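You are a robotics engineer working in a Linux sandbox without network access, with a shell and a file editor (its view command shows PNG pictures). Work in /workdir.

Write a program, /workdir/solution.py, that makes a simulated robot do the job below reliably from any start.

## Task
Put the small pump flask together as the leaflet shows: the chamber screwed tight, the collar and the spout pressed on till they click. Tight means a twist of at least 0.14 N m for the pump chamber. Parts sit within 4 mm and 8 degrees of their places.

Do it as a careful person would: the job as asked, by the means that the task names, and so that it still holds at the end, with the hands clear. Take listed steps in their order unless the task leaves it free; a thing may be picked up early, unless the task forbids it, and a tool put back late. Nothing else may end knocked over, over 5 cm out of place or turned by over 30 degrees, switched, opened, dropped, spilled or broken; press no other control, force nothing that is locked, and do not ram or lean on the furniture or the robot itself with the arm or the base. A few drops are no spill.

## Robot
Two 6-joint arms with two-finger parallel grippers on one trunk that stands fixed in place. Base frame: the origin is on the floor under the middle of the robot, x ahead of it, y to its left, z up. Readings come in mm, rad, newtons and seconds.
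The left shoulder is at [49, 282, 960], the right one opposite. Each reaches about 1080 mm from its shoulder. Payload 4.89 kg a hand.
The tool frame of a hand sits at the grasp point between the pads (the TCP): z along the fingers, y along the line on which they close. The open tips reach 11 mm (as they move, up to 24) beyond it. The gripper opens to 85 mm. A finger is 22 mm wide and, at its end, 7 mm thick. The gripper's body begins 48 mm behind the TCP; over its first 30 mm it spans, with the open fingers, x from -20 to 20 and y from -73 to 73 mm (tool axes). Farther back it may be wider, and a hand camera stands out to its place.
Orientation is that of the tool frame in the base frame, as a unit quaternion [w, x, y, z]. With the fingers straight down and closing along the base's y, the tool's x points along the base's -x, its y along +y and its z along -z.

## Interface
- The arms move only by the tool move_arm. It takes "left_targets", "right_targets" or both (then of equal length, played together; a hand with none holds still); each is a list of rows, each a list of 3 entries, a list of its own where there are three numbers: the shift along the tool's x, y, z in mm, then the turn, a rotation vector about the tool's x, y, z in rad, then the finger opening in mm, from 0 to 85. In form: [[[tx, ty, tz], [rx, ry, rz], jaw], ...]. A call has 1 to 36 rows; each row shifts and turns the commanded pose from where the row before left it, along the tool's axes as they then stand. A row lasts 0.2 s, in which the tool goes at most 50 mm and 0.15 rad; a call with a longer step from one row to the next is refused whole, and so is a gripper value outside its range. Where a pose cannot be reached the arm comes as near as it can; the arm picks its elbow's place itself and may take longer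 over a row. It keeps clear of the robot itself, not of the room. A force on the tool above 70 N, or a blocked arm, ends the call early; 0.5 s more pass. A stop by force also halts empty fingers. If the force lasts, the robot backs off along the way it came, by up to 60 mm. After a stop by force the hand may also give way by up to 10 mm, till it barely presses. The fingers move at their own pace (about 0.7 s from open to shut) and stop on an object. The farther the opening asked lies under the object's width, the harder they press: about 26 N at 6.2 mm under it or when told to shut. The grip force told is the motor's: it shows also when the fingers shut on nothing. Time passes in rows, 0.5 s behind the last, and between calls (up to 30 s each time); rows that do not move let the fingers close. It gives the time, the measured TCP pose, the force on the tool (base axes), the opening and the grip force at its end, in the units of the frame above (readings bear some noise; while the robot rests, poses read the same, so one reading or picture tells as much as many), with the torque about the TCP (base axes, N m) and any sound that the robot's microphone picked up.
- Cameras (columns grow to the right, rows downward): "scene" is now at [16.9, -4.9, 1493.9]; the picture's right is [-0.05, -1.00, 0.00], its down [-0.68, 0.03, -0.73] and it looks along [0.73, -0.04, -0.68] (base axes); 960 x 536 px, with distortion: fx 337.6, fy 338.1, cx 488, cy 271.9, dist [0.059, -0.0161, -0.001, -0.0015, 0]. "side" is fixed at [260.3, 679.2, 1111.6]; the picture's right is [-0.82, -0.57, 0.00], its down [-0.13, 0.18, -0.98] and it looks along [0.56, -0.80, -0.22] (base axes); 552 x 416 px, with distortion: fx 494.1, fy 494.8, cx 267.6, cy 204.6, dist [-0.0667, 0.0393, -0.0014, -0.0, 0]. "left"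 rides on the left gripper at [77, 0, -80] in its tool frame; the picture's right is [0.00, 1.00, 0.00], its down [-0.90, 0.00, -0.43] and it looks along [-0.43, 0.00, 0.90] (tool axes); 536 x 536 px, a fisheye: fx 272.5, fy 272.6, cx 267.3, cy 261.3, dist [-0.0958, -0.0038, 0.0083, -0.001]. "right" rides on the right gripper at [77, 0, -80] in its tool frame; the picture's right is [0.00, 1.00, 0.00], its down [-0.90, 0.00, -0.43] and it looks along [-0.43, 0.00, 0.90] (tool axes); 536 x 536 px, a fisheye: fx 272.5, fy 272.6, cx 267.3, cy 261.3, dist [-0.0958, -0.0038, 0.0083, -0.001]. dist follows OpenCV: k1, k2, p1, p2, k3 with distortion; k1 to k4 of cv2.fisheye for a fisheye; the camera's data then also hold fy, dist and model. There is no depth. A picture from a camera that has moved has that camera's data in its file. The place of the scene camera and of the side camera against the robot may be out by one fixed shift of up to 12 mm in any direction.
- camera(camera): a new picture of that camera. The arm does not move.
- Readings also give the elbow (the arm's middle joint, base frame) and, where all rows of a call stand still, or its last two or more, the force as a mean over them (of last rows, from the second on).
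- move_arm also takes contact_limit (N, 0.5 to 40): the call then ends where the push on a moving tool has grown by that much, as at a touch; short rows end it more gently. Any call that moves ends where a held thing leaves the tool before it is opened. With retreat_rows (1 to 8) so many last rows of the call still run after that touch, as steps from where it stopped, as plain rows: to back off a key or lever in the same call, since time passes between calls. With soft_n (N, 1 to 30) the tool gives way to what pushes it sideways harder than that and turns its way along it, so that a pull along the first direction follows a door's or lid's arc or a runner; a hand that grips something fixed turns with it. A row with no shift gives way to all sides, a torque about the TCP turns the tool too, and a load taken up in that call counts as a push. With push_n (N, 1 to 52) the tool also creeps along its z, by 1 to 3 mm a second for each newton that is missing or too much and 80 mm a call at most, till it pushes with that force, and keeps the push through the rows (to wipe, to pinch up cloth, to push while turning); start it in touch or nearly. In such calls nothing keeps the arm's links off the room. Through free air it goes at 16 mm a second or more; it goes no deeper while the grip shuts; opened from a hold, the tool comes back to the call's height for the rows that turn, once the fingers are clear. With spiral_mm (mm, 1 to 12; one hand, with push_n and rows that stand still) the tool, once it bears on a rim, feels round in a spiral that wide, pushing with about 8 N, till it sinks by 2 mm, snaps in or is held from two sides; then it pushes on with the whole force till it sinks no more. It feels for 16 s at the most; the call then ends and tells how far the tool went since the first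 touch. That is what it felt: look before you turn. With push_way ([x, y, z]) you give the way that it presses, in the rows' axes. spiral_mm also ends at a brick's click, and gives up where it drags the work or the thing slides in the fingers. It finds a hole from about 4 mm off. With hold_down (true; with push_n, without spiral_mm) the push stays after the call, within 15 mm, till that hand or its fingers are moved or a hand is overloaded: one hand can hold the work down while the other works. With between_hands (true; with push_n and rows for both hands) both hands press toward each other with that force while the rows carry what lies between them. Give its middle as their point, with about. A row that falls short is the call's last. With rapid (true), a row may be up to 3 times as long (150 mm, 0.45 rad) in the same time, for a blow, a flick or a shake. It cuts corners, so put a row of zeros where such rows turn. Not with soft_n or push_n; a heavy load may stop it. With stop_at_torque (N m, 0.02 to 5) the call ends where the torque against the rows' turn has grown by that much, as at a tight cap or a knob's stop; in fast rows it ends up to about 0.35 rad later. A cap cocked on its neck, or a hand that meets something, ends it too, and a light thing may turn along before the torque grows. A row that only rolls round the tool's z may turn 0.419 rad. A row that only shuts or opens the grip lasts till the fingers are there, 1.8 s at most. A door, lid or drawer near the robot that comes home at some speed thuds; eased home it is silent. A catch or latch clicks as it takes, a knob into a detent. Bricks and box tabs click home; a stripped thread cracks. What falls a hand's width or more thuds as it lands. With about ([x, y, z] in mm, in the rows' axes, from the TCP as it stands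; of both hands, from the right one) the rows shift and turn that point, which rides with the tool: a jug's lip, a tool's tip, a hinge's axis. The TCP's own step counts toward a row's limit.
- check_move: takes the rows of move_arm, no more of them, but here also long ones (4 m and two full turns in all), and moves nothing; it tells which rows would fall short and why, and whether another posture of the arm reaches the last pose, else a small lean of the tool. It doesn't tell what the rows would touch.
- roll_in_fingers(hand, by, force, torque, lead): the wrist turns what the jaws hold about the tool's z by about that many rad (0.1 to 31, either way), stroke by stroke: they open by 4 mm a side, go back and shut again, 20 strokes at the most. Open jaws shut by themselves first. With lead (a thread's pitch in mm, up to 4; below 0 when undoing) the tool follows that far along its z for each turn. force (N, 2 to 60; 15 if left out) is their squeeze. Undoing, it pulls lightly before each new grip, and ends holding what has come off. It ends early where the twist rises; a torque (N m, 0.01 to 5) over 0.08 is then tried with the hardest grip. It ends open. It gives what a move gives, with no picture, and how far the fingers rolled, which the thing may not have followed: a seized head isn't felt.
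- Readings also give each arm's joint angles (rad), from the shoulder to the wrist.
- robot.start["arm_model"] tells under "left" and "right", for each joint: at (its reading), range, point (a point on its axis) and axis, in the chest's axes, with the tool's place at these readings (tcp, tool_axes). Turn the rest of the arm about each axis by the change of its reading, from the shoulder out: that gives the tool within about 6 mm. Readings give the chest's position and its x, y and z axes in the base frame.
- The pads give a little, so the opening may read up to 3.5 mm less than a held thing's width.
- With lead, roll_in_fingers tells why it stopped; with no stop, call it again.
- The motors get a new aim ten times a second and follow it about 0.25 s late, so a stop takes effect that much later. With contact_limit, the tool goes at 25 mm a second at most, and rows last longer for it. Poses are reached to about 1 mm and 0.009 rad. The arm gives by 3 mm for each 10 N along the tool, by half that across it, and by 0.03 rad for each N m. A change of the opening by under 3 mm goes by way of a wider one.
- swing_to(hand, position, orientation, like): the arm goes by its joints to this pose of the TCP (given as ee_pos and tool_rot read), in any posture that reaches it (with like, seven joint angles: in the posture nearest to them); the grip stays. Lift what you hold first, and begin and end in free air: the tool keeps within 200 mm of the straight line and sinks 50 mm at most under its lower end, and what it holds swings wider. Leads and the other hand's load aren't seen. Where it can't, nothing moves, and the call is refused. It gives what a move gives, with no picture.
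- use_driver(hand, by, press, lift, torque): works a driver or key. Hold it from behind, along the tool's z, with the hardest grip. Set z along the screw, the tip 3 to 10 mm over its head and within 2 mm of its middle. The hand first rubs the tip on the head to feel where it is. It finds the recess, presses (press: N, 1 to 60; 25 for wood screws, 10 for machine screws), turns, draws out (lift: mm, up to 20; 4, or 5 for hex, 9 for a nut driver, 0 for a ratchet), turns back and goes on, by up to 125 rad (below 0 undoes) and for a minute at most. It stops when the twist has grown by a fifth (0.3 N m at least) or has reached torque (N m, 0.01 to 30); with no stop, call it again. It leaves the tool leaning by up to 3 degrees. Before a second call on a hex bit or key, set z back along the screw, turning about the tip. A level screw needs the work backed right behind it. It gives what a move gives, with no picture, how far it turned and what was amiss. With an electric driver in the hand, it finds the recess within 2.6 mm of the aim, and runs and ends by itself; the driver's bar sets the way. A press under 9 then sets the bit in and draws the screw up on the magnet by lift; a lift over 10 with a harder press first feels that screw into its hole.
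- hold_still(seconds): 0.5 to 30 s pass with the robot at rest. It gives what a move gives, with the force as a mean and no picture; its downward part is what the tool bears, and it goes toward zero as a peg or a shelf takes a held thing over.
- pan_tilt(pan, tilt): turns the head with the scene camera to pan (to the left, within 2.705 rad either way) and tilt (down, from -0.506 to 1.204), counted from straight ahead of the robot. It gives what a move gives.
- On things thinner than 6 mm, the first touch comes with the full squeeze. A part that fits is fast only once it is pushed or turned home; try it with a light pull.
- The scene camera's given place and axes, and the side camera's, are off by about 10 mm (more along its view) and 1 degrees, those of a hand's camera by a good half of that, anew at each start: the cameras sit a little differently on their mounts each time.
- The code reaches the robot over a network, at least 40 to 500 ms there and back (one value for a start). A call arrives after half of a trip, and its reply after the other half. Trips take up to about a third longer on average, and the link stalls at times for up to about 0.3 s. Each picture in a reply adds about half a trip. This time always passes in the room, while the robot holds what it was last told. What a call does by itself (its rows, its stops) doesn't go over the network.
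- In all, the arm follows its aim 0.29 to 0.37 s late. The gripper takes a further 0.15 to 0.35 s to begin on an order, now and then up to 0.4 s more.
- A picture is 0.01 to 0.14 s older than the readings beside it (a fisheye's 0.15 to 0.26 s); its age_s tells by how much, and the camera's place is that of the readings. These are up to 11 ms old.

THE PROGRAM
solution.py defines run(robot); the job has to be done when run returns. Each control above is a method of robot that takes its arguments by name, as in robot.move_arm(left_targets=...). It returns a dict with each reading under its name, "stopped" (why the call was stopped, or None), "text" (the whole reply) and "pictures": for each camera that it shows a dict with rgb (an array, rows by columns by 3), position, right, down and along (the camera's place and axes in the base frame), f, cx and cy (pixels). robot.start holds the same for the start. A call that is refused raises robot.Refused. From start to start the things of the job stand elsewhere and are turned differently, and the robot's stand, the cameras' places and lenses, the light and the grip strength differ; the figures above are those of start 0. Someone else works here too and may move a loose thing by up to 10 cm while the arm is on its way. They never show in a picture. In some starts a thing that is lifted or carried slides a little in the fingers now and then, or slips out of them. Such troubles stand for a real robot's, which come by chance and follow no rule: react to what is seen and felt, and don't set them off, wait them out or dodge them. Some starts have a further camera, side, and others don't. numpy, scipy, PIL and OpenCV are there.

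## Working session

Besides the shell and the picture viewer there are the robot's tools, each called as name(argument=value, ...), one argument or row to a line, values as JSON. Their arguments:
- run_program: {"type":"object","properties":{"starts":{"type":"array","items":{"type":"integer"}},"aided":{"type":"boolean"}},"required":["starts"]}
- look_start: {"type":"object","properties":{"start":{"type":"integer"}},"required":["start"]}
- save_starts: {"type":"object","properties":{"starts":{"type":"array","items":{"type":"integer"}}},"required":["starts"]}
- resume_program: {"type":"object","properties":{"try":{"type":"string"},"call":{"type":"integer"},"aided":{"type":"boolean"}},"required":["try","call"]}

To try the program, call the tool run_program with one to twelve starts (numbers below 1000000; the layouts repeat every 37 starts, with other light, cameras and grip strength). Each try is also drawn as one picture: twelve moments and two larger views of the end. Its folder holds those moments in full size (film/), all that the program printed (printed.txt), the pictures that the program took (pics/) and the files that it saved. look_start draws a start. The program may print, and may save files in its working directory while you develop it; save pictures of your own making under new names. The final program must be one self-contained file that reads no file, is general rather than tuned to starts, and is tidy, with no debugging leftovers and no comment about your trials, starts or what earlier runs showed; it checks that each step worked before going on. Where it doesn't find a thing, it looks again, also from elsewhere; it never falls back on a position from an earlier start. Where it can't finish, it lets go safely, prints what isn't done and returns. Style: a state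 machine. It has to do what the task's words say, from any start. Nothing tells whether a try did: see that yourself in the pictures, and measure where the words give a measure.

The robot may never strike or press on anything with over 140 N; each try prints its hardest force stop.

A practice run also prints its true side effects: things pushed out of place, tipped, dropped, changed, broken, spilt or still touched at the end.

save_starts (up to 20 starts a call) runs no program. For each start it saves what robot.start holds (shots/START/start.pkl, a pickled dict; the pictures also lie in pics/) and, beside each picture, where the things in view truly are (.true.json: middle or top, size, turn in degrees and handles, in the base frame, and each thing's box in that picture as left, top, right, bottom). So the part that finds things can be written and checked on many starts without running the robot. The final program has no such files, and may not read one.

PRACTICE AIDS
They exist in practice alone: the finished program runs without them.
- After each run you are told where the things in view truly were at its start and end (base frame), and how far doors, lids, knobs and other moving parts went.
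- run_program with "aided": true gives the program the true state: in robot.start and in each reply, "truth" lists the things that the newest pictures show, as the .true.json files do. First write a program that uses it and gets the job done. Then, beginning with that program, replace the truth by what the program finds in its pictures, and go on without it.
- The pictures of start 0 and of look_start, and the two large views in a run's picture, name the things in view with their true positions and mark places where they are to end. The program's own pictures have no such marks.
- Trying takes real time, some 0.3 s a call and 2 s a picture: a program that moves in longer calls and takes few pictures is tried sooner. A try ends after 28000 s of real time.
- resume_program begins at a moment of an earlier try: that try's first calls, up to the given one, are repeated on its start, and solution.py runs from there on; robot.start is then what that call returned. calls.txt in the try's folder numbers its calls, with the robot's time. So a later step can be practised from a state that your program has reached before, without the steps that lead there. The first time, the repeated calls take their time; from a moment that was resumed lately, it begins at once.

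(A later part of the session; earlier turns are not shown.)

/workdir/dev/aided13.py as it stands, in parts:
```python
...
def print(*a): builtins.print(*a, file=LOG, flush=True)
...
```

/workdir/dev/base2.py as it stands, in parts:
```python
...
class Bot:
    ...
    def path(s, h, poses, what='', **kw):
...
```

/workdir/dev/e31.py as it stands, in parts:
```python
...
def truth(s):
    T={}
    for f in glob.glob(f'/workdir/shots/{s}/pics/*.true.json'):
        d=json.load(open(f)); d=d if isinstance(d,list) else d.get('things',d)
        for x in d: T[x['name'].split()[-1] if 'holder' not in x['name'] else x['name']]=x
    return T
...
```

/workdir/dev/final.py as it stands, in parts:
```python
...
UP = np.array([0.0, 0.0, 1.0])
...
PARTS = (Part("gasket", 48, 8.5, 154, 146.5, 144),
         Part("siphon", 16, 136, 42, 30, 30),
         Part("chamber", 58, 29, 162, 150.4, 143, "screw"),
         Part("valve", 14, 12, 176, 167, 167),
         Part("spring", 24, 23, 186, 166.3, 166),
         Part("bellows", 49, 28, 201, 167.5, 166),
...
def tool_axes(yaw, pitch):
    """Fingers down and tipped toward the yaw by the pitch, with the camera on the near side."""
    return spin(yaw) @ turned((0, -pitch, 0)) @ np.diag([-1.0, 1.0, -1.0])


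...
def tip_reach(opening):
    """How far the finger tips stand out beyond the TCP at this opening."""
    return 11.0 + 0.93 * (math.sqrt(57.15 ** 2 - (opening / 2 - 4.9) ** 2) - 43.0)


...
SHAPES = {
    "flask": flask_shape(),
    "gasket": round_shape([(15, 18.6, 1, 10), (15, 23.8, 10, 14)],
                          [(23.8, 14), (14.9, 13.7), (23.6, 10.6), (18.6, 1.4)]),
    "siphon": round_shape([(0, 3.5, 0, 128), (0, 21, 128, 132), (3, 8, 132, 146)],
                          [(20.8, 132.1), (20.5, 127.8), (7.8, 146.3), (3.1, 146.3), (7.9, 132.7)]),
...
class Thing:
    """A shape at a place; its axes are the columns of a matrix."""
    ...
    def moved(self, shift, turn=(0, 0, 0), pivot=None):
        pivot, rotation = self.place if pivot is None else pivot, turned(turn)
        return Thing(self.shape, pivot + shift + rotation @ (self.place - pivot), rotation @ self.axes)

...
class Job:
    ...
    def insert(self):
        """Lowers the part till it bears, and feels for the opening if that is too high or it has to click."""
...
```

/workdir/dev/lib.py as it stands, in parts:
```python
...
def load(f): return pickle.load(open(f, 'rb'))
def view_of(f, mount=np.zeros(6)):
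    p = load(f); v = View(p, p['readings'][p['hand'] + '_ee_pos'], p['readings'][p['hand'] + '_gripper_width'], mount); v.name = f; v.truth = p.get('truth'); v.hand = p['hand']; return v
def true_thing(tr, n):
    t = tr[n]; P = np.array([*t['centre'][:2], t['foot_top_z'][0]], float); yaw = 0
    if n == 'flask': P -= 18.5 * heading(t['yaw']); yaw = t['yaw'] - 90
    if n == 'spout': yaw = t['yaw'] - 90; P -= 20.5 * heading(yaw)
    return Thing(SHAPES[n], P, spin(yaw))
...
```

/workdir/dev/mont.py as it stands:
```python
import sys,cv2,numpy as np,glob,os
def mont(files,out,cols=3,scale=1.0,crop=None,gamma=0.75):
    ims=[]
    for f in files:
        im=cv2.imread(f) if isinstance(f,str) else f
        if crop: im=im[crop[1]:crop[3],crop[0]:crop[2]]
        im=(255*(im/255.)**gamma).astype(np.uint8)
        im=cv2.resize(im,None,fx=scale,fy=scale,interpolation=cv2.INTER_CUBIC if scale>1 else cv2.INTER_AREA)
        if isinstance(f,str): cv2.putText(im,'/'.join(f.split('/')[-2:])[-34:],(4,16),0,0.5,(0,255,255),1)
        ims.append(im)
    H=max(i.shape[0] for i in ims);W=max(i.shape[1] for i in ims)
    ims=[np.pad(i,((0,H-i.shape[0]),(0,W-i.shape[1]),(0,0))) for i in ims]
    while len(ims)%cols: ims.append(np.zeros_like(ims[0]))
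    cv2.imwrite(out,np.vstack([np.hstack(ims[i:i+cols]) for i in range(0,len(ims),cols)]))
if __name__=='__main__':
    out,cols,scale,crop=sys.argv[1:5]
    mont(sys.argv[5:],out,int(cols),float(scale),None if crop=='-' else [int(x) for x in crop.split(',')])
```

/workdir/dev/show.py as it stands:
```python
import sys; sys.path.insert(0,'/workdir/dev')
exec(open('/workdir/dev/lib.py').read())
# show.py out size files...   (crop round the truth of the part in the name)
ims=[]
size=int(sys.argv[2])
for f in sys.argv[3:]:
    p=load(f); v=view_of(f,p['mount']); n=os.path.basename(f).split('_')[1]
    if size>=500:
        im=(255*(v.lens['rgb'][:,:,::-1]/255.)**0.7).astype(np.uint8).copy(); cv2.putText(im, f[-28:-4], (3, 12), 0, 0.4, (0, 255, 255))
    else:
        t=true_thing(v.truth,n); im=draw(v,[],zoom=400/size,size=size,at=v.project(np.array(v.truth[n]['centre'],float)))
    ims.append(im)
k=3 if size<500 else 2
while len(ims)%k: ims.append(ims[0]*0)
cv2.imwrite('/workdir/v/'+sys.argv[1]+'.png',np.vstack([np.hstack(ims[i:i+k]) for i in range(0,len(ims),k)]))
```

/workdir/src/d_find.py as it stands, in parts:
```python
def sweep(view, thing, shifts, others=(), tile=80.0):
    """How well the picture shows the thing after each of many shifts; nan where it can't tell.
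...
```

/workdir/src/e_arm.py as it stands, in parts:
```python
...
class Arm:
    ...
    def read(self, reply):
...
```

View /workdir/v/a.png

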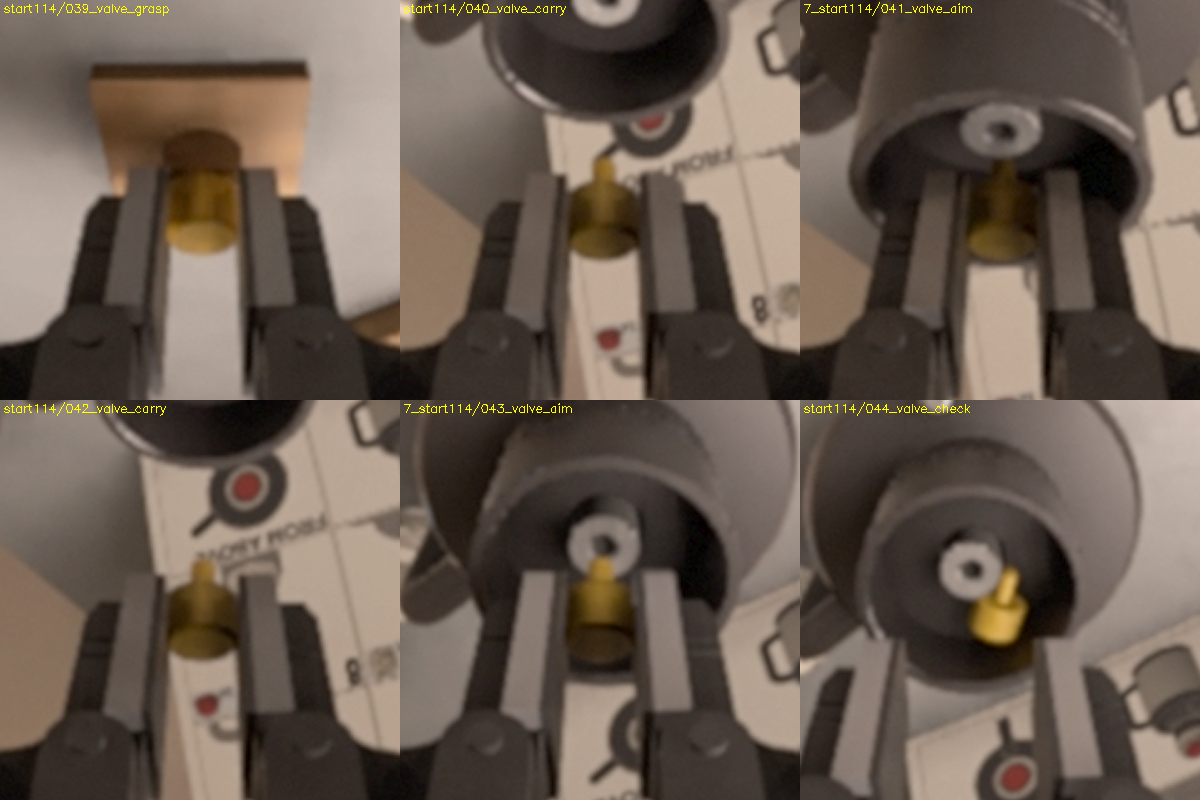

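```bash
cd /workdir; export OMP_NUM_THREADS=1; nproc; ls -d runs/*/ | wc -l; ls runs/*/*_aim.pkl | wc -l; cat > dev/e70.py <<'E'
# margins of fit_held: best far-off merit over best near-truth merit
import sys; sys.path.insert(0,'/workdir/dev')
exec(open('/workdir/dev/lib.py').read())
from multiprocessing import Pool
def one(f):
    p=load(f)
    if p.get('held') is None or not p.get('truth'): return None
    n=os.path.basename(f).split('_')[1]
    if n not in p['truth']: return None
    v=view_of(f,p['mount']); part=[q for q in PARTS if q.name==n][0]
    held=Thing(SHAPES[n],*p['held']); t=true_thing(v.truth,n)
    if v.truth[n]['tilt']>3 or np.linalg.norm(t.place-held.place)>3.5: return (f,n,None,v.truth[n]['tilt'],t.place-held.place)
    pinch=v.tcp+(tip_reach(part.width)-6)*v.tool_axes[:,2]
    hinge=v.tool_axes[:,1]; slides=np.arange(-20.,5.1); swings=np.arange(-24.,24.1,2)
    sc=np.nan_to_num([sweep(v,held.moved(0,s*hinge,pinch),slides[:,None]*UP) for s in swings])
    me=sc*(1+0.2*np.exp(-(slides/2)**2)+0.4/(1+(swings[:,None]/4)**2))
    near=(abs(slides)<=4)[None]&(abs(swings)<=8)[:,None]
    far=np.where(near,0,me); i=np.unravel_index(far.argmax(),far.shape)
    return (f,n,far.max()/me[near].max(),sc[near].max(),(swings[i[0]],slides[i[1]]))
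fs=sorted(glob.glob('/workdir/runs/0[12][0-9]_*/*_aim.pkl')+glob.glob('/workdir/runs/0[12][0-9]_*/*_carry.pkl'))
with Pool(4) as P: R=[r for r in P.map(one,fs) if r]
for part in PARTS:
    rs=sorted([r for r in R if r[1]==part.name and r[2] is not None],key=lambda r:-r[2])
    print(part.name,len(rs),'median %.2f'%np.median([r[2] for r in rs]),'min score %.2f'%min(r[3] for r in rs))
    for r in rs[:4]: print('   %s %.2f sc %.2f'%(r[0][14:],r[2],r[3]),[float(x) for x in r[4]])
if len(sys.argv)>1:
  for r in R:
    if r[2] is None: print(r[0][14:],r[3],r[4])
E
time python dev/e70.py 1
```

```text
1
97
379
gasket 101 median 0.51 min score 0.38
   023_start87/018_gasket_carry.pkl 0.77 sc 0.38 [10.0, -1.0]
   021_start4/026_gasket_carry.pkl 0.63 sc 0.39 [10.0, -1.0]
   027_start112/013_gasket_aim.pkl 0.63 sc 0.52 [0.0, -19.0]
   017_start14/013_gasket_aim.pkl 0.63 sc 0.52 [0.0, -18.0]
siphon 88 median 0.77 min score 0.22
   022_start41/019_siphon_aim.pkl 1.08 sc 0.24 [-16.0, 0.0]
   022_start50/019_siphon_aim.pkl 1.02 sc 0.27 [-18.0, -1.0]
   017_start18/019_siphon_aim.pkl 1.01 sc 0.24 [-10.0, 0.0]
   017_start11/019_siphon_aim.pkl 0.99 sc 0.28 [-12.0, 0.0]
chamber 88 median 0.42 min score 0.46
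   022_start46/024_chamber_carry.pkl 0.54 sc 0.55 [10.0, 1.0]
   017_start13/025_chamber_aim.pkl 0.52 sc 0.47 [10.0, 4.0]
   027_start116/024_chamber_carry.pkl 0.51 sc 0.51 [10.0, 3.0]
   024_start93/022_chamber_carry.pkl 0.50 sc 0.48 [10.0, 3.0]
valve 87 median 0.79 min score 0.22
   027_start114/041_valve_aim.pkl 1.07 sc 0.22 [0.0, -18.0]
   017_start18/043_valve_aim.pkl 0.97 sc 0.36 [0.0, 5.0]
   022_start54/031_valve_aim.pkl 0.94 sc 0.54 [-12.0, -1.0]
   017_start16/031_valve_aim.pkl 0.94 sc 0.38 [-18.0, -1.0]
spring 81 median 0.69 min score 0.13
   021_start9/064_spring_carry.pkl 1.36 sc 0.13 [18.0, 1.0]
   019_start10/036_spring_carry.pkl 1.00 sc 0.38 [-2.0, -5.0]
   017_start0/048_spring_carry.pkl 0.97 sc 0.37 [-4.0, -5.0]
   022_start53/036_spring_carry.pkl 0.96 sc 0.38 [-2.0, -5.0]
bellows 99 median 0.44 min score 0.36
   027_start115/052_bellows_carry.pkl 0.63 sc 0.43 [-10.0, 1.0]
   027_start115/053_bellows_aim.pkl 0.62 sc 0.36 [10.0, 2.0]
   022_start41/055_bellows_aim.pkl 0.62 sc 0.46 [-10.0, 1.0]
   027_start119/043_bellows_aim.pkl 0.54 sc 0.52 [10.0, 0.0]
plunger 80 median 0.61 min score 0.63
   017_start17/070_plunger_carry.pkl 0.70 sc 0.75 [-10.0, 2.0]
   017_start19/060_plunger_carry.pkl 0.70 sc 0.72 [-10.0, 0.0]
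   019_start14/060_plunger_aim.pkl 0.70 sc 0.72 [-10.0, 0.0]
   021_start2/068_plunger_carry.pkl 0.69 sc 0.70 [10.0, -2.0]
collar 75 median 0.38 min score 0.23
   016_start7/064_collar_aim.pkl 0.66 sc 0.23 [-10.0, 2.0]
   019_start12/055_collar_aim.pkl 0.55 sc 0.34 [10.0, 1.0]
   018_start11/030_collar_aim.pkl 0.52 sc 0.39 [-10.0, 0.0]
   027_start111/070_collar_carry.pkl 0.52 sc 0.30 [-10.0, 0.0]
spout 59 median 0.66 min score 0.16
   027_start39/070_spout_carry.pkl 1.12 sc 0.16 [22.0, -19.0]
   027_start116/061_spout_carry.pkl 1.08 sc 0.30 [20.0, -15.0]
   027_start117/063_spout_carry.pkl 0.99 sc 0.30 [0.0, -10.0]
   022_start52/074_spout_aim.pkl 0.91 sc 0.27 [0.0, -9.0]
017_start12/027_siphon_carry.pkl 0 [-3.91  2.36 -0.52]
017_start12/028_siphon_carry.pkl 1 [-4.86  4.32 -0.31]
017_start12/029_siphon_carry.pkl 1 [-7.07  4.16 -0.35]
017_start12/030_siphon_carry.pkl 1 [-7.46  5.92 -0.44]
017_start12/031_siphon_carry.pkl 1 [-8.68  5.54 -1.01]
017_start12/032_siphon_carry.pkl 2 [-8.06  6.09 -1.29]
017_start12/033_siphon_carry.pkl 1 [-8.95  6.28 -0.99]
017_start13/042_valve_carry.pkl 4 [-0.91  0.46 -0.59]
017_start13/043_valve_aim.pkl 4 [-1.26 -0.11 -0.36]
017_start13/048_spring_carry.pkl 0 [-2.48 -2.61  0.3 ]
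017_start13/049_spring_aim.pkl 0 [-3.1  -1.6  -1.45]
017_start18/054_bellows_carry.pkl 2 [-3.16 -2.48  3.19]
017_start18/055_bellows_aim.pkl 4 [-2.42 -2.12  1.3 ]
017_start19/019_siphon_aim.pkl 1 [-2.86  1.87  0.89]
019_start10/037_spring_aim.pkl 1 [ 2.17 -0.35  3.72]
019_start16/018_gasket_carry.pkl 16 [-2.32 -0.3  -3.09]
019_start2/060_spout_carry.pkl 4 [  0.32  -0.91 -17.87]
019_start2/061_spout_carry.pkl 17 [  3.47   0.91 -40.33]
019_start2/062_spout_carry.pkl 26 [  5.82   1.49 -43.87]
019_start2/063_spout_carry.pkl 35 [  8.16   2.12 -46.27]
019_start2/064_spout_carry.pkl 36 [  8.92   2.21 -45.05]
019_start2/065_spout_carry.pkl 37 [  8.38   1.86 -43.78]
019_start2/066_spout_carry.pkl 37 [  9.14   2.21 -43.15]
019_start2/067_spout_carry.pkl 38 [  9.04   2.3  -42.11]
019_start2/068_spout_carry.pkl 37 [  9.     2.61 -41.36]
019_start2/069_spout_aim.pkl 38 [  9.     2.13 -39.76]
019_start2/070_spout_carry.pkl 37 [  8.73   3.15 -46.93]
021_start0/172_spout_carry.pkl 90 [-8.04 19.48 -1.55]
021_start1/099_bellows_carry.pkl 0 [ 3.08  2.47 -2.59]
021_start10/099_bellows_carry.pkl 180 [ 0.35 -0.71  0.2 ]
021_start11/107_bellows_carry.pkl 180 [ 0.54 -0.39 -0.38]
021_start3/017_gasket_carry.pkl 1 [ 4.08 -2.02 -4.19]
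021_start3/029_siphon_aim.pkl 4 [-3.39  2.68 -1.99]
021_start7/116_bellows_carry.pkl 0 [ -66.23  -80.16 -180.21]
021_start8/041_chamber_carry.pkl 180 [ 1.73 -1.27 -0.44]
022_start41/056_bellows_carry.pkl 2 [-2.58 -1.89  1.77]
022_start41/057_bellows_aim.pkl 2 [-3.07 -1.88  1.6 ]
022_start41/058_bellows_carry.pkl 2 [-3.29 -1.84  1.55]
022_start52/019_siphon_aim.pkl 4 [-4.27  1.32 -1.04]
022_start53/024_chamber_carry.pkl 0 [-0.15 -0.35 -5.11]
022_start53/064_spout_aim.pkl 4 [-0.09 -1.29 -3.44]
023_start87/036_chamber_carry.pkl 180 [-0.42 -0.3  -0.2 ]
023_start87/050_spring_carry.pkl 0 [-115.12 -110.33 -194.29]
023_start87/061_spring_carry.pkl 0 [-116.11 -111.31 -192.89]
023_start87/132_collar_carry.pkl 0 [  28.76 -246.57 -198.11]
023_start87/178_valve_carry.pkl 0 [-135.18  174.39 -191.37]
023_start87/186_siphon_carry.pkl 0 [ 139.68  179.   -214.84]
023_start93/036_chamber_carry.pkl 180 [0.18 0.35 0.09]
024_start80/061_bellows_carry.pkl 179 [-0.36 -0.02 -0.54]
024_start80/075_plunger_carry.pkl 0 [-159.25 -278.22 -196.34]
024_start80/093_spout_carry.pkl 0 [-101.93  -59.11 -197.33]
024_start80/101_siphon_carry.pkl 0 [ -12.04  223.56 -182.48]
024_start93/082_siphon_carry.pkl 60 [ 34.58  42.88 -12.29]
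027_start111/025_siphon_aim.pkl 2 [-4.63  1.13 -1.28]
027_start112/097_spout_carry.pkl 5 [ 0.87 -1.06 -4.18]
027_start114/042_valve_carry.pkl 1 [-0.15  0.21 17.33]
027_start114/043_valve_aim.pkl 22 [-3.41  2.58 11.54]
027_start114/050_spring_carry.pkl 12 [ 3.05  2.45 -1.45]
027_start114/051_spring_aim.pkl 4 [ 2.35  1.62 -0.43]
027_start114/060_bellows_carry.pkl 7 [ 0.68  0.36 -3.87]
027_start114/062_bellows_carry.pkl 4 [-0.31 -0.83 -2.63]
027_start114/064_bellows_carry.pkl 8 [ 1.68  0.79 -4.11]
027_start114/070_bellows_carry.pkl 4 [ 0.57  0.46 -1.66]
027_start114/072_bellows_carry.pkl 10 [ 1.42  0.94 -5.22]
027_start114/078_bellows_carry.pkl 5 [-0.61 -0.47 -2.93]
027_start114/080_bellows_carry.pkl 6 [ 0.91  0.33 -3.46]
027_start114/082_bellows_carry.pkl 9 [ 1.9   0.82 -4.37]
027_start115/019_siphon_aim.pkl 4 [-5.31  3.02 -1.06]
027_start115/064_plunger_carry.pkl 0 [-0.18 -0.79 -4.89]
027_start115/077_spout_aim.pkl 5 [ 1.9  -0.35 -5.78]
027_start117/051_plunger_carry.pkl 0 [-1.23 -1.12 -5.09]
027_start118/019_siphon_aim.pkl 4 [-3.78  1.61 -2.02]
027_start119/024_chamber_carry.pkl 3 [-3.91  1.68 -6.63]
027_start119/025_chamber_aim.pkl 2 [-3.76  2.14  1.46]
027_start119/031_valve_aim.pkl 4 [-0.29  0.76 -1.23]
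027_start119/060_spout_carry.pkl 55 [ 11.65   1.47 -44.38]
027_start39/019_siphon_aim.pkl 4 [ 2.35 -1.65  0.53]
027_start44/031_valve_carry.pkl 2 [-2.9   0.05  2.02]
027_start44/038_spring_aim.pkl 4 [ 1.35  0.83 -1.78]
027_start44/075_spout_aim.pkl 2 [ 0.77 -0.8  -3.72]
real	0m28.991s
user	0m46.075s
sys	0m10.080s
```

```bash
cd /workdir; for s in 119 39 116; do echo "#### $s"; awk '/== approach spout/,0' runs/027_start$s/log.txt | cut -c1-150 | grep -v "^  #.*r  \[" | head -75; done
```

```text
#### 119
== approach spout @279
   plan left [692.4 -75.2 771.7] y-98 p20 cost 44
  #284 pic 057_spout_approach
     seek spout 0.62 [690.8 -85.1 740. ] y82 
   -> flask err [ 0.3 -0.5  0. ] y-0 spout err [-0.4  0.2  0. ] y0 cpu 1
== descend spout @284
  #285 [692] l 36r contact [691.6, -74.2, 847.7] y-98 p20 F [-0.1 -0.3 -0.2] Tz 0.0 w 35.7  
  #286 [694] l 6r contact [691.9, -74.1, 827.6] y-98 p20 F [-0.1  0.4 -0.2] Tz 0.01 w 35.7  
  #287 pic 058_spout_descend
     seek spout 0.57 [691.  -84.5 740. ] y83 
   -> flask err [ 0.3 -0.5  0. ] y-0 spout err [-0.2  0.8  0. ] y1 cpu 1
== grasp spout @287
  #288 [698] l 8r contact [691.9, -74.3, 801.4] y-97 p20 F [-0.1  0.2 -0.3] Tz 0.0 w 35.7  
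  #289 [701] l 12r contact [692.8, -73.3, 772.1] y-97 p20 F [-0.1 -0.1  0.1] Tz 0.02 w 35.7  
  #291 pic 059_spout_grasp
   -> flask err [ 0.3 -0.5  0. ] y-0 spout err [ 2.2 11.8 43.8] y-0 tilt 55 cpu 0
== carry spout @293
  #297 pic 060_spout_carry
     seek flask 0.45 [858.  18. 740.] y-172 
   -> flask err [-0.4 -0.3  0. ] y-0 spout err [-11.2  -1.2  27.5] y-1 tilt 55 cpu 0
== set_down spout @297
  #300 [732] l 36r contact [691.7, -73.7, 871.8] y-97 p18 F [-1.   0.2 -1. ] Tz -0.01 w 20.5  
  #301 [736] l 13r contact [691.3, -73.4, 813.5] y-97 p18 F [ 0.1 -0.5  0.9] Tz -0.03 w 20.5 the force on the tool changed by as much 
   -> flask err [-0.4 -0.3  0. ] y-0 spout err [ 5.1 23.9  0. ] y-1 cpu 0
== approach spout @303
   plan left [692.4 -73.8 771.7] y-97 p20 cost 44
  #307 pic 061_spout_approach
     seek spout 0.59 [ 686.7 -108.   740. ] y85 
   plan left [687.6 -97.2 771.7] y-95 p20 cost 44
  #310 pic 062_spout_approach
     seek spout 0.62 [ 686.3 -108.3  740. ] y84 
   -> flask err [-0.4 -0.3  0. ] y-0 spout err [0.4 0.1 0. ] y-0 cpu 1
== descend spout @310
  #311 [757] l 36r contact [688.1, -97.2, 847.4] y-96 p20 F [-0.4 -0.6  0.6] Tz 0.0 w 34.9  
  #312 [760] l 6r contact [687.9, -97.3, 828.1] y-96 p20 F [ 0.1  0.1 -0.3] Tz 0.0 w 34.9  
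  #313 pic 063_spout_descend
     seek spout 0.56 [ 686.5 -108.1  740. ] y85 
   -> flask err [-0.4 -0.3  0. ] y-0 spout err [0.6 0.3 0. ] y1 cpu 1
== grasp spout @313
  #314 [763] l 8r contact [687.1, -97.2, 801.4] y-96 p20 F [-0.1 -0.2  0. ] Tz 0.02 w 34.9  
  #315 [767] l 12r contact [687.5, -96.8, 771.5] y-95 p20 F [ 0.  -0.3  0. ] Tz 0.0 w 34.9  
  #317 pic 064_spout_grasp
   -> flask err [-0.4 -0.3  0. ] y-0 spout err [-0.7  0.5 -0. ] y-1 cpu 0
== carry spout @319
  #323 pic 065_spout_carry
     seek flask 0.47 [858.  18. 740.] y-172 
   -> flask err [-0.5 -0.3  0. ] y-0 spout err [ 0.4 -0.6 -0.4] y-1 cpu 0
== aim spout @323
  #325 [791] l 23r contact [788.4, 8.7, 929.7] y9 p20 F [ 0.2  0.1 -0.1] Tz 0.01 w 20.8  
  #326 [794] l 10r contact [803.5, 11.0, 930.5] y9 p20 F [-0.2 -0.1  0. ] Tz -0.03 w 20.8  
  #327 pic 066_spout_aim
     seek flask 0.45 [858.4  18.1 740. ] y-172 
  #328 [797] l 6r contact [804.3, 11.0, 926.9] y9 p19 F [-0.1  0.2 -0.1] Tz 0.0 w 20.8  
   -> flask err [ 0.  -0.2  0. ] y-0 spout err [ 0.7 -1.2  1. ] y2 tilt 1 cpu 0
== insert spout @328
  #329 [800] l 21r contact [804.9, 11.2, 920.5] y9 p19 F [ 0.1 -0.4  0. ] Tz 0.01 w 20.8 the force on the tool changed by as much 
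  #330 [803] l 3r push_wa,push_n,spiral_ [804.5, 10.6, 911.9] y9 p19 F [-0.8 -1.3  5.6] Tz 0.02 w 20.8 it sank and bears again, or is held from {'the 
== release spout @330
== check spout @332
  #333 pic 067_spout_check
     seek flask 0.43 [858.2  18.1 740. ] y-172 
     seek spout 0.39 [815.1  12.1 880. ] y-175 
   -> flask err [-0.2 -0.3  0. ] y-0 TRUE [-43.   -6.5 140. ] 0 flask yaw -82.0 cpu 0
== finish  @333
NOTE The flask is together.
#### 39
== approach spout @335
   plan left [708.4  20.1 770.8] y-69 p40 cost 106
  #340 pic 067_spout_approach
     seek spout 0.48 [714.5   4.4 740. ] y111 
   -> flask err [0.1 0.1 0. ] y-1 spout err [0.2 0.6 0. ] y-0 cpu 1
== descend spout @340
  #341 [879] l 36r contact [708.3, 20.5, 845.5] y-69 p40 F [ 0.7  0.2 -0.2] Tz 0.02 w 35.4  
  #342 [881] l 6r contact [708.4, 20.4, 825.5] y-69 p40 F [ 0.2  0.1 -0.4] Tz -0.03 w 35.4  
  #343 pic 068_spout_descend
     seek spout 0.39 [714.    5.8 740. ] y111 
   -> flask err [0.1 0.1 0. ] y-1 spout err [-0.3  1.9  0. ] y0 cpu 1
== grasp spout @343
  #344 [886] l 7r contact [707.6, 22.4, 800.8] y-69 p40 F [0.2 0.1 0. ] Tz 0.0 w 35.4  
  #345 [889] l 12r contact [708.0, 19.4, 770.9] y-69 p40 F [0.1 0.1 0. ] Tz 0.02 w 35.4  
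  #347 pic 069_spout_grasp
   -> flask err [0.1 0.1 0. ] y-1 spout err [-0.6  1.1  0.1] y-1 cpu 0
== carry spout @349
  #353 pic 070_spout_carry
     seek flask 0.45 [812.7   6.2 740. ] y-168 
   -> flask err [-0.4  0.1  0. ] y-0 spout err [ -7.3  -2.3 -18.7] y1 tilt 2 cpu 0
== set_down spout @353
  #356 [920] l 36r contact [703.1, 31.9, 871.8] y-67 p62 F [ 0.7  0.3 -1.1] Tz 0.01 w 20.9  
  #357 [924] l 14r contact [703.1, 32.8, 802.0] y-67 p62 F [0.2 0.4 0. ] Tz -0.02 w 20.9  
  #358 [928] l 17r contact [703.7, 31.2, 781.0] y-67 p62 F [-0.2  0.2  0.6] Tz 0.02 w 20.9 the force on the tool changed by as much 
   -> flask err [-0.4  0.1  0. ] y-0 spout err [-0.3 -6.1  0. ] y0 cpu 0
== approach spout @360
   plan left [708.   21.5 770.8] y-69 p40 cost 98
  #364 pic 071_spout_approach
     seek spout 0.46 [713.7  12.2 740. ] y111 
   plan left [707.7  27.9 770.8] y-69 p40 cost 65
  #367 pic 072_spout_approach
     seek spout 0.44 [713.9  12.8 740. ] y111 
   -> flask err [-0.4  0.1  0. ] y-0 spout err [-0.4  0.9  0. ] y-0 cpu 2
== descend spout @367
  #368 [951] l 36r contact [707.4, 28.6, 845.2] y-69 p40 F [ 0.9  0.  -0.1] Tz 0.01 w 35.5  
  #369 [953] l 6r contact [707.6, 28.6, 824.9] y-69 p40 F [-0.1 -0.3 -0. ] Tz 0.0 w 35.5  
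  #370 pic 073_spout_descend
     seek spout 0.41 [714.1  13.6 740. ] y112 
   -> flask err [-0.4  0.1  0. ] y-0 spout err [-0.2  1.7  0. ] y1 cpu 1
== grasp spout @370
  #371 [958] l 7r contact [707.2, 29.0, 801.2] y-68 p40 F [ 0.  -0.2 -0. ] Tz 0.01 w 35.5  
  #372 [961] l 13r contact [708.6, 30.0, 770.8] y-68 p40 F [ 0.1  0.3 -0.2] Tz 0.01 w 35.5  
  #374 pic 074_spout_grasp
   -> flask err [-0.4  0.1  0. ] y-0 spout err [-0.1  0.5 -0.6] y-0 cpu 0
== carry spout @376
  #380 pic 075_spout_carry
     seek flask 0.44 [812.7   6.  740. ] y-168 
   -> flask err [-0.5 -0.1  0. ] y-0 spout err [-0.3 -0.4 -0.1] y-0 cpu 0
== aim spout @380
  #382 [985] l 24r contact [737.3, -8.8, 929.9] y10 p40 F [ 0.  -0.1 -0.1] Tz 0.0 w 20.8  
  #383 [988] l 10r contact [752.3, -6.1, 928.4] y11 p40 F [ 0.1 -0.2 -0.1] Tz 0.01 w 20.8  
  #384 pic 076_spout_aim
     seek flask 0.52 [812.8   6.4 740. ] y-168 
  #385 [991] l 5r contact [753.2, -6.2, 926.2] y11 p40 F [-0.1  0.2  0. ] Tz 0.0 w 20.8  
   -> flask err [-0.3  0.3  0. ] y-0 spout err [-0.3 -0.5  0.4] y-0 cpu 0
== insert spout @385
  #386 [995] l 21r contact [752.5, -6.0, 911.2] y11 p40 F [-1.5 -1.  -1. ] Tz 0.01 w 20.8 the force on the tool changed by as much {'heard': 'snap'}
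== release spout @386
== check spout @388
  #389 pic 077_spout_check
     seek flask 0.51 [813.1   6.5 740. ] y-168 
     seek spout 0.45 [770.7  -2.3 880. ] y-168 
   -> flask err [-0.1  0.4  0. ] y-0 TRUE [-42.1  -8.8 140. ] 0 flask yaw -78.0 cpu 0
== finish  @389
NOTE The flask is together.
#### 116
== approach spout @274
   plan left [692.   30.5 770.8] y-84 p40 cost 58
  #279 pic 058_spout_approach
     seek spout 0.32 [693.7  14.7 740. ] y96 
   -> flask err [-0.8  0.5  0. ] y1 spout err [-0.4  1.1  0. ] y0 cpu 2
== descend spout @279
  #280 [592] l 36r contact [690.8, 30.9, 844.9] y-84 p40 F [ 0.5 -0.4 -0.1] Tz -0.02 w 34.7  
  #281 [594] l 6r contact [690.7, 29.9, 825.6] y-84 p40 F [ 0.1  0.3 -0.2] Tz 0.01 w 34.7  
  #282 pic 059_spout_descend
     seek spout 0.39 [694.3  15.  740. ] y96 
   -> flask err [-0.8  0.5  0. ] y1 spout err [0.2 1.3 0. ] y-0 cpu 1
== grasp spout @282
  #283 [597] l 7r contact [694.2, 33.1, 801.0] y-84 p40 F [0.3 0.2 0.2] Tz -0.02 w 34.7  
  #284 [600] l 13r contact [690.8, 31.5, 769.9] y-84 p40 F [ 0.1 -0.1  0.2] Tz 0.01 w 34.7  
  #286 pic 060_spout_grasp
   -> flask err [-0.8  0.5  0. ] y1 spout err [ 1.3  1.1 -0.2] y2 cpu 0
== carry spout @288
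  #292 pic 061_spout_carry
     seek flask 0.43 [811.4   6.9 740. ] y151 
   -> flask err [-0.6  0.7  0. ] y0 spout err [ -4.7   5.  -15.8] y2 cpu 0
== set_down spout @292
  #295 [626] l 36r contact [691.3, 43.8, 867.4] y-84 p60 F [-1.2 -0.5 -0.4] Tz 0.0 w 20.6  
  #296 [630] l 14r contact [691.6, 44.3, 798.2] y-85 p60 F [-0.3  0.1 -0.9] Tz -0.02 w 20.6  
  #297 [634] l 17r contact [690.7, 41.1, 778.4] y-84 p60 F [0.4 0.2 0.4] Tz 0.0 w 20.6 the force on the tool changed by as much 
   -> flask err [-0.6  0.7  0. ] y0 spout err [ 1.9 -4.6  0. ] y2 cpu 0
== approach spout @299
   plan left [692.6  31.7 770.8] y-84 p40 cost 58
  #303 pic 062_spout_approach
     seek spout 0.32 [690.1  61.1 740. ] y-86 
   plan right [687.2  40.8 766.8] y4 p20 cost 168 goal [ 705.5 -209.5  740. ] y-116 [0. 0. 1.]
  #307 pic 063_spout_approach
     seek spout 0.38 [678.2   7.1 740. ] y92 
   plan left [677.8  17.9 771.7] y-88 p20 cost 47
  #311 pic 064_spout_approach
     seek spout 0.37 [638.  -33.8 740. ] y89 
   -> flask err [-0.6  0.7  0. ] y0 spout err [-54.5 -53.4   0. ] y-5 cpu 4
NOTE spout: it is never where it seemed to be
== recover spout @311
  #312 [666] l 15r contact [675.9, 17.1, 1066.8] y-88 p20 F [0.3 1.  0.1] Tz 0.01 w 34.6  
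== examine spout @312
  #314 [674] l 26r contact [695.0, 15.0, 907.4] y-82 p20 F [0.1 0.3 0.1] Tz -0.02 w 84.9  
  #315 pic 065_spout_examine
  #318 [687] l 36r contact [695.6, 15.2, 844.4] y-32 p20 F [-0.5  0.1 -0.2] Tz -0.01 w 84.9  
  #319 [690] l 8r contact [695.5, 15.5, 813.2] y-32 p20 F [ 0.4  0.3 -0.2] Tz 0.01 w 84.9  
  #320 pic 066_spout_examine
  #323 [704] l 36r contact [695.6, 16.5, 848.7] y17 p20 F [ 0.5 -0.4 -0.6] Tz 0.0 w 85.0  
  #324 [706] l 9r contact [695.7, 16.8, 814.2] y18 p20 F [ 0.1  0.1 -0.4] Tz 0.0 w 85.0  
  #325 pic 067_spout_examine
     seek spout 0.39 [692.2  19.8 740. ] y92 
     seek spout 0.24 [705.7  61.3 750.5] y-86 axis [-1.  -0.1  0. ]
     seek spout 0.23 [704.   22.5 750.5] y103 axis [-1.  -0.2  0. ]
     seek spout 0.31 [692.5  19.7 762. ] y92 axis [ 0.  0. -1.]
   -> flask err [-0.6  0.7  0. ] y0 spout err [-0.2  0.2  0. ] y-2 TRUE [691.0, 40.0, 751.0] tilt 0 cpu 6
== approach spout @325
   plan left [691.5  36.6 770.8] y-88 p40 cost 59
  #329 pic 068_spout_approach
     seek spout 0.33 [689.4  61.4 740. ] y-84 
   plan right [687.1  41.1 766.8] y6 p20 cost 168 goal [ 705.5 -209.5  740. ] y-114 [0. 0. 1.]
  #333 pic 069_spout_approach
     seek spout 0.38 [677.6   7.7 740. ] y97 
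   plan left [676.4  18.4 771.7] y-83 p20 cost 39
  #337 pic 070_spout_approach
     seek spout 0.33 [638.1 -30.4 740. ] y90 
   -> flask err [-0.6  0.7  0. ] y0 spout err [-54.3 -49.9   0. ] y-4 cpu 3
NOTE spout: it is never where it seemed to be
== recover spout @337
  #338 [744] l 16r contact [677.0, 19.8, 1069.2] y-83 p20 F [-0.2 -0.5 -1.1] Tz 0.02 w 35.4  
== examine spout @338
  #340 [753] l 26r contact [695.4, 20.5, 906.0] y-82 p20 F [-0.1 -0.1  0.2] Tz 0.01 w 85.2  
  #341 pic 071_spout_examine
  #344 [766] l 36r contact [694.4, 20.1, 845.2] y-33 p20 F [-0.1  0.6 -0.3] Tz -0.03 w 85.2  
  #345 [768] l 8r contact [693.0, 19.0, 815.9] y-33 p20 F [-0.1  0.   0.1] Tz 0.04 w 85.2  
  #346 pic 072_spout_examine
  #349 [782] l 36r contact [693.2, 19.9, 844.2] y17 p20 F [ 0.6 -0.4 -0.2] Tz 0.02 w 85.2  
  #350 [785] l 8r contact [692.8, 19.3, 814.7] y17 p20 F [-0.   0.1  0.1] Tz -0.01 w 85.2  
```

```bash
cd /workdir; export OMP_NUM_THREADS=1; R=runs/027_start; grep -B12 -A3 "never where" runs/027_start111/log.txt | cut -c1-140;  python dev/show.py a 200 ${R}116/058*.pkl ${R}116/062*.pkl ${R}116/061*.pkl ${R}39/070*.pkl ${R}119/060*.pkl ${R}117/063*.pkl
```

```text
     seek spout 0.53 [712.  -27.5 740. ] y-78 
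  #338 [794] l 16r  [600.9, 330.8, 1059.6] y-0 p10 F [-0.4  0.6 -0.2] Tz -0.02 w 35.5  
   plan right [714.3 -38.1 771.7] y-258 p20 cost 44
  #340 [799] r 18r  [710.2, -38.3, 1022.5] y-258 p20 F [0.1 0.8 0.1] Tz -0.01 w 34.7  
  #341 pic 074_spout_approach
     seek spout 0.50 [719.6 -77.7 740. ] y97 
  #342 [805] r 18r  [600.2, -329.0, 1060.2] y-0 p10 F [-0.1 -0.4  0.1] Tz 0.05 w 34.7  
   plan left [718.2 -67.  771.7] y-83 p20 cost 43
  #344 [809] l 16r  [717.1, -68.1, 1024.8] y-82 p20 F [ 0.3 -0.5  0.3] Tz 0.01 w 35.5  
  #345 pic 075_spout_approach
     seek spout 0.52 [720.5 -67.3 740. ] y102 
   -> flask err [0.1 0.6 0. ] y-0 spout err [ 0.3 -0.3  0. ] y-0 cpu 2
NOTE spout: it is never where it seemed to be
== recover spout @345
  #346 [814] l 15r contact [716.6, -66.8, 1068.8] y-82 p20 F [ 0.2  0.9 -0.4] Tz -0.04 w 35.5  
== survey spout @346
```

View /workdir/v/a.png

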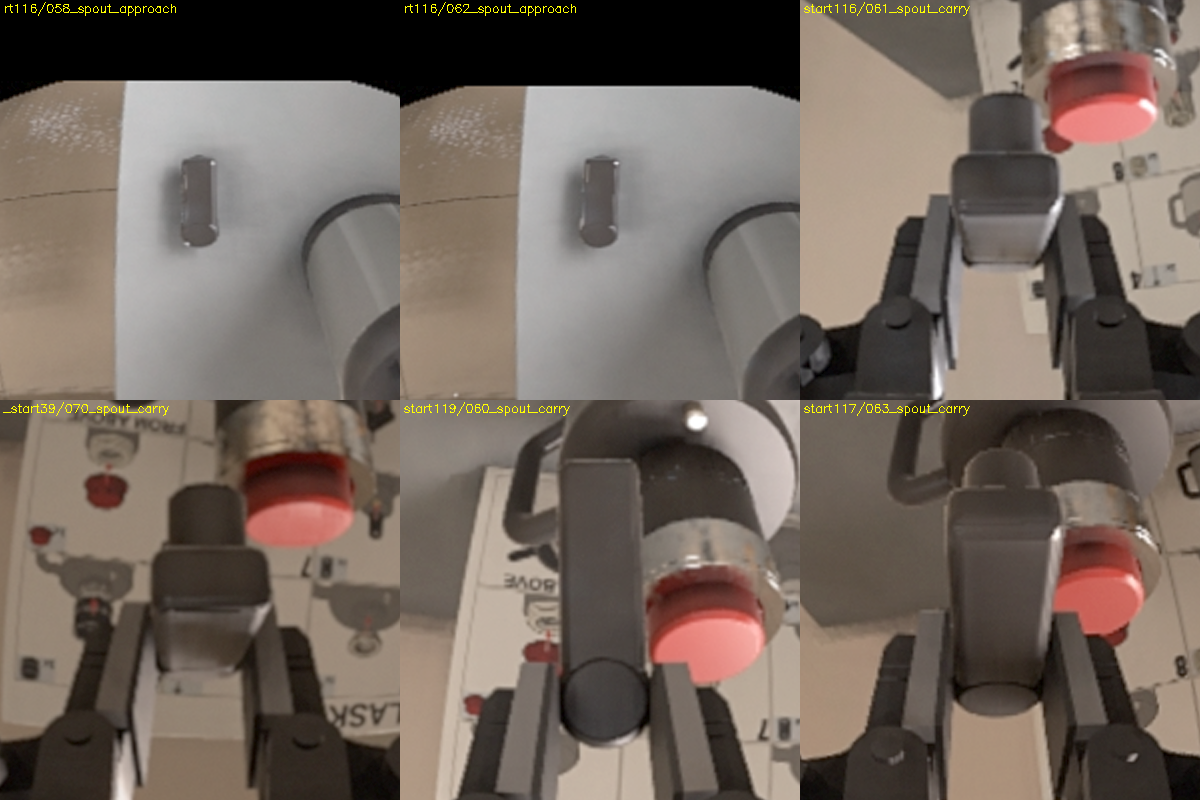

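```bash
cd /workdir; export OMP_NUM_THREADS=1; grep -h -A3 "== carry siphon" runs/027_start115/log.txt >/dev/null; awk '/== grasp siphon/,/== check siphon/' runs/027_start115/log.txt | cut -c1-140;  awk '/== grasp siphon/,/== check siphon/' runs/022_start41/log.txt | cut -c1-140; python dev/show.py a 260 runs/027_start115/01[789]*.pkl runs/022_start41/01[789]*.pkl; python -c "import os;print(os.cpu_count(), len(os.sched_getaffinity(0)))"
```

```text
== grasp siphon @49
  #50 [107] l 7r contact [833.8, 229.9, 943.3] y-14 p20 F [ 0.4 -0.3  0.3] Tz -0.03 w 30.2  
  #51 [111] l 13r contact [833.4, 231.1, 912.7] y-14 p20 F [0.4 0.1 0.1] Tz -0.01 w 30.2  
  #52 [113] l 3r  [833.6, 231.1, 913.0] y-13 p20 F [ 0.1 -0.3 -0.1] Tz -0.02 w 15.4  
  #53 pic 017_siphon_grasp
  #54 [115] l 7r  [833.6, 231.2, 927.0] y-13 p20 F [ 0.1  0.  -0.2] Tz 0.02 w 15.4  
  #55 [117] l 5r  [833.6, 230.5, 972.0] y-13 p20 F [ 0.4  0.5 -0.3] Tz -0.01 w 15.4  
   -> flask err [0.1 0.2 0. ] y0 siphon err [0.6 0.1 0. ] tilt 1 cpu 0
== carry siphon @55
  #57 [120] l 7r  [833.5, 230.8, 1094.8] y-13 p20 F [-0.3  0.8 -0.5] Tz -0.01 w 15.4  
  #58 [122] l 10r  [860.4, 21.7, 1093.3] y-27 p20 F [-0.1 -0.8 -0.1] Tz 0.0 w 15.4  
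  #59 pic 018_siphon_carry
     seek flask 0.45 [868.1  16.8 740. ] y-179 
   -> flask err [-0.2  0.3  0. ] y-1 siphon err [ 9.4 -5.3  1. ] tilt 1 cpu 0
== aim siphon @59
  #60 [124] l 3r  [863.4, 19.7, 1094.4] y-27 p16 F [-0.4 -0.1 -0.2] Tz 0.0 w 15.4  
  #61 [131] l 32r contact [863.8, 20.9, 948.2] y-26 p16 F [ 0.1  0.  -0.2] Tz 0.03 w 15.4  
  #62 [133] l 3r contact [862.8, 20.1, 947.2] y-27 p16 F [ 0.2  0.2 -0.2] Tz 0.02 w 15.4  
  #63 pic 019_siphon_aim
     seek flask 0.50 [868.4  16.6 740. ] y-179 
  #64 [135] l 6r contact [862.3, 19.4, 944.6] y-27 p14 F [-0.2  0.4 -0.5] Tz 0.02 w 15.4  
   -> flask err [0.  0.1 0. ] y-1 siphon err [ 6.6 -3.4  2.3] tilt 6 cpu 0
== insert siphon @64
  #65 [138] l 21r contact [863.8, 18.8, 936.8] y-27 p14 F [-0.7 -0.5  0.3] Tz 0.01 w 15.4 the force on the tool changed by as much 
  #66 [139] l 3r push_wa,push_n [863.8, 18.7, 936.4] y-27 p14 F [ 0.8 -0.8  3. ] Tz -0.02 w 15.4  
  #67 [143] l 3r push_wa,push_n,spiral_ [863.6, 19.3, 929.6] y-27 p15 F [ 1.  -0.9  4.1] Tz -0.03 w 15.2 it sank and bears again, or is held
== release siphon @67
  #68 [144] l 3r  [863.6, 19.3, 929.5] y-27 p15 F [ 0.2 -0.1  0.1] Tz -0.01 w 24.2  
  #69 [147] l 9r  [863.6, 19.4, 978.0] y-27 p15 F [-0.3  0.1  0.1] Tz -0.01 w 24.2  
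== check siphon @69
== grasp siphon @47
  #48 [121] l 8r contact [833.3, 230.0, 943.4] y-14 p20 F [-0.3 -0.3  0.1] Tz 0.0 w 30.6  
  #49 [124] l 13r contact [833.1, 228.7, 912.8] y-14 p20 F [ 0.3 -0.2 -0.2] Tz 0.03 w 30.6  
  #50 [126] l 3r  [833.1, 228.7, 912.8] y-14 p20 F [-0.1  0.1  0.1] Tz -0.02 w 15.0  
  #51 pic 017_siphon_grasp
  #52 [129] l 7r  [832.8, 228.6, 927.8] y-14 p20 F [-0.2  0.1 -0.5] Tz -0.02 w 15.0  
  #53 [131] l 5r  [831.8, 228.7, 972.3] y-14 p20 F [-0.5 -0.2  0.2] Tz 0.01 w 15.0  
   -> flask err [-0.4 -0.8  0. ] y-1 siphon err [-1.1 -0.3  0.5] cpu 0
== carry siphon @53
  #55 [133] l 7r  [832.2, 228.3, 1093.4] y-14 p20 F [-0.1 -0.3  0.3] Tz 0.01 w 15.0  
  #56 [136] l 10r  [862.7, 19.3, 1095.1] y-27 p20 F [ 0.3 -0.3  0.2] Tz 0.0 w 15.0  
  #57 pic 018_siphon_carry
     seek flask 0.49 [867.8  15.5 740. ] y-179 
   -> flask err [-0.6 -1.   0. ] y-1 siphon err [-1.5  0.   0.3] cpu 1
== aim siphon @57
  #58 [139] l 3r  [862.5, 19.5, 1094.2] y-26 p20 F [-0.2  0.3 -0.8] Tz -0.01 w 15.0  
  #59 [146] l 32r contact [863.2, 17.2, 945.5] y-27 p21 F [ 0.2  0.2 -0.4] Tz 0.03 w 15.0  
  #60 [148] l 4r contact [862.1, 18.3, 947.1] y-27 p21 F [-0.1  0.1 -0.3] Tz 0.01 w 15.0  
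  #61 pic 019_siphon_aim
     seek flask 0.50 [867.6  15.9 740. ] y-179 
  #62 [151] l 7r contact [866.5, 18.3, 945.1] y-27 p5 F [-0.3 -0.   0.1] Tz 0.02 w 15.0  
   -> flask err [-0.8 -0.6  0. ] y-1 siphon err [12.1 -6.4  1.8] tilt 12 cpu 0
== insert siphon @62
  #63 [154] l 20r contact [866.7, 18.0, 938.4] y-27 p5 F [ 0.1 -0.2  0.1] Tz 0.02 w 15.0 the force on the tool changed by as much 
  #64 [156] l 3r push_wa,push_n [866.7, 17.9, 938.2] y-27 p5 F [ 0.1 -0.4  2.7] Tz -0.01 w 15.0  
  #65 [172] l 3r push_wa,push_n,spiral_ [867.7, 15.7, 930.8] y-26 p5 F [ 0.8 -1.3  5.5] Tz 0.03 w 15.0 it sank and bears again, or is held f
== release siphon @65
  #66 [174] l 3r  [867.6, 15.6, 930.9] y-26 p5 F [-0.   0.3  0.3] Tz -0.03 w 23.8  
  #67 [176] l 9r  [867.4, 15.5, 980.6] y-26 p5 F [-0.   0.3  0.1] Tz -0.03 w 23.8  
== check siphon @67
2 2
```

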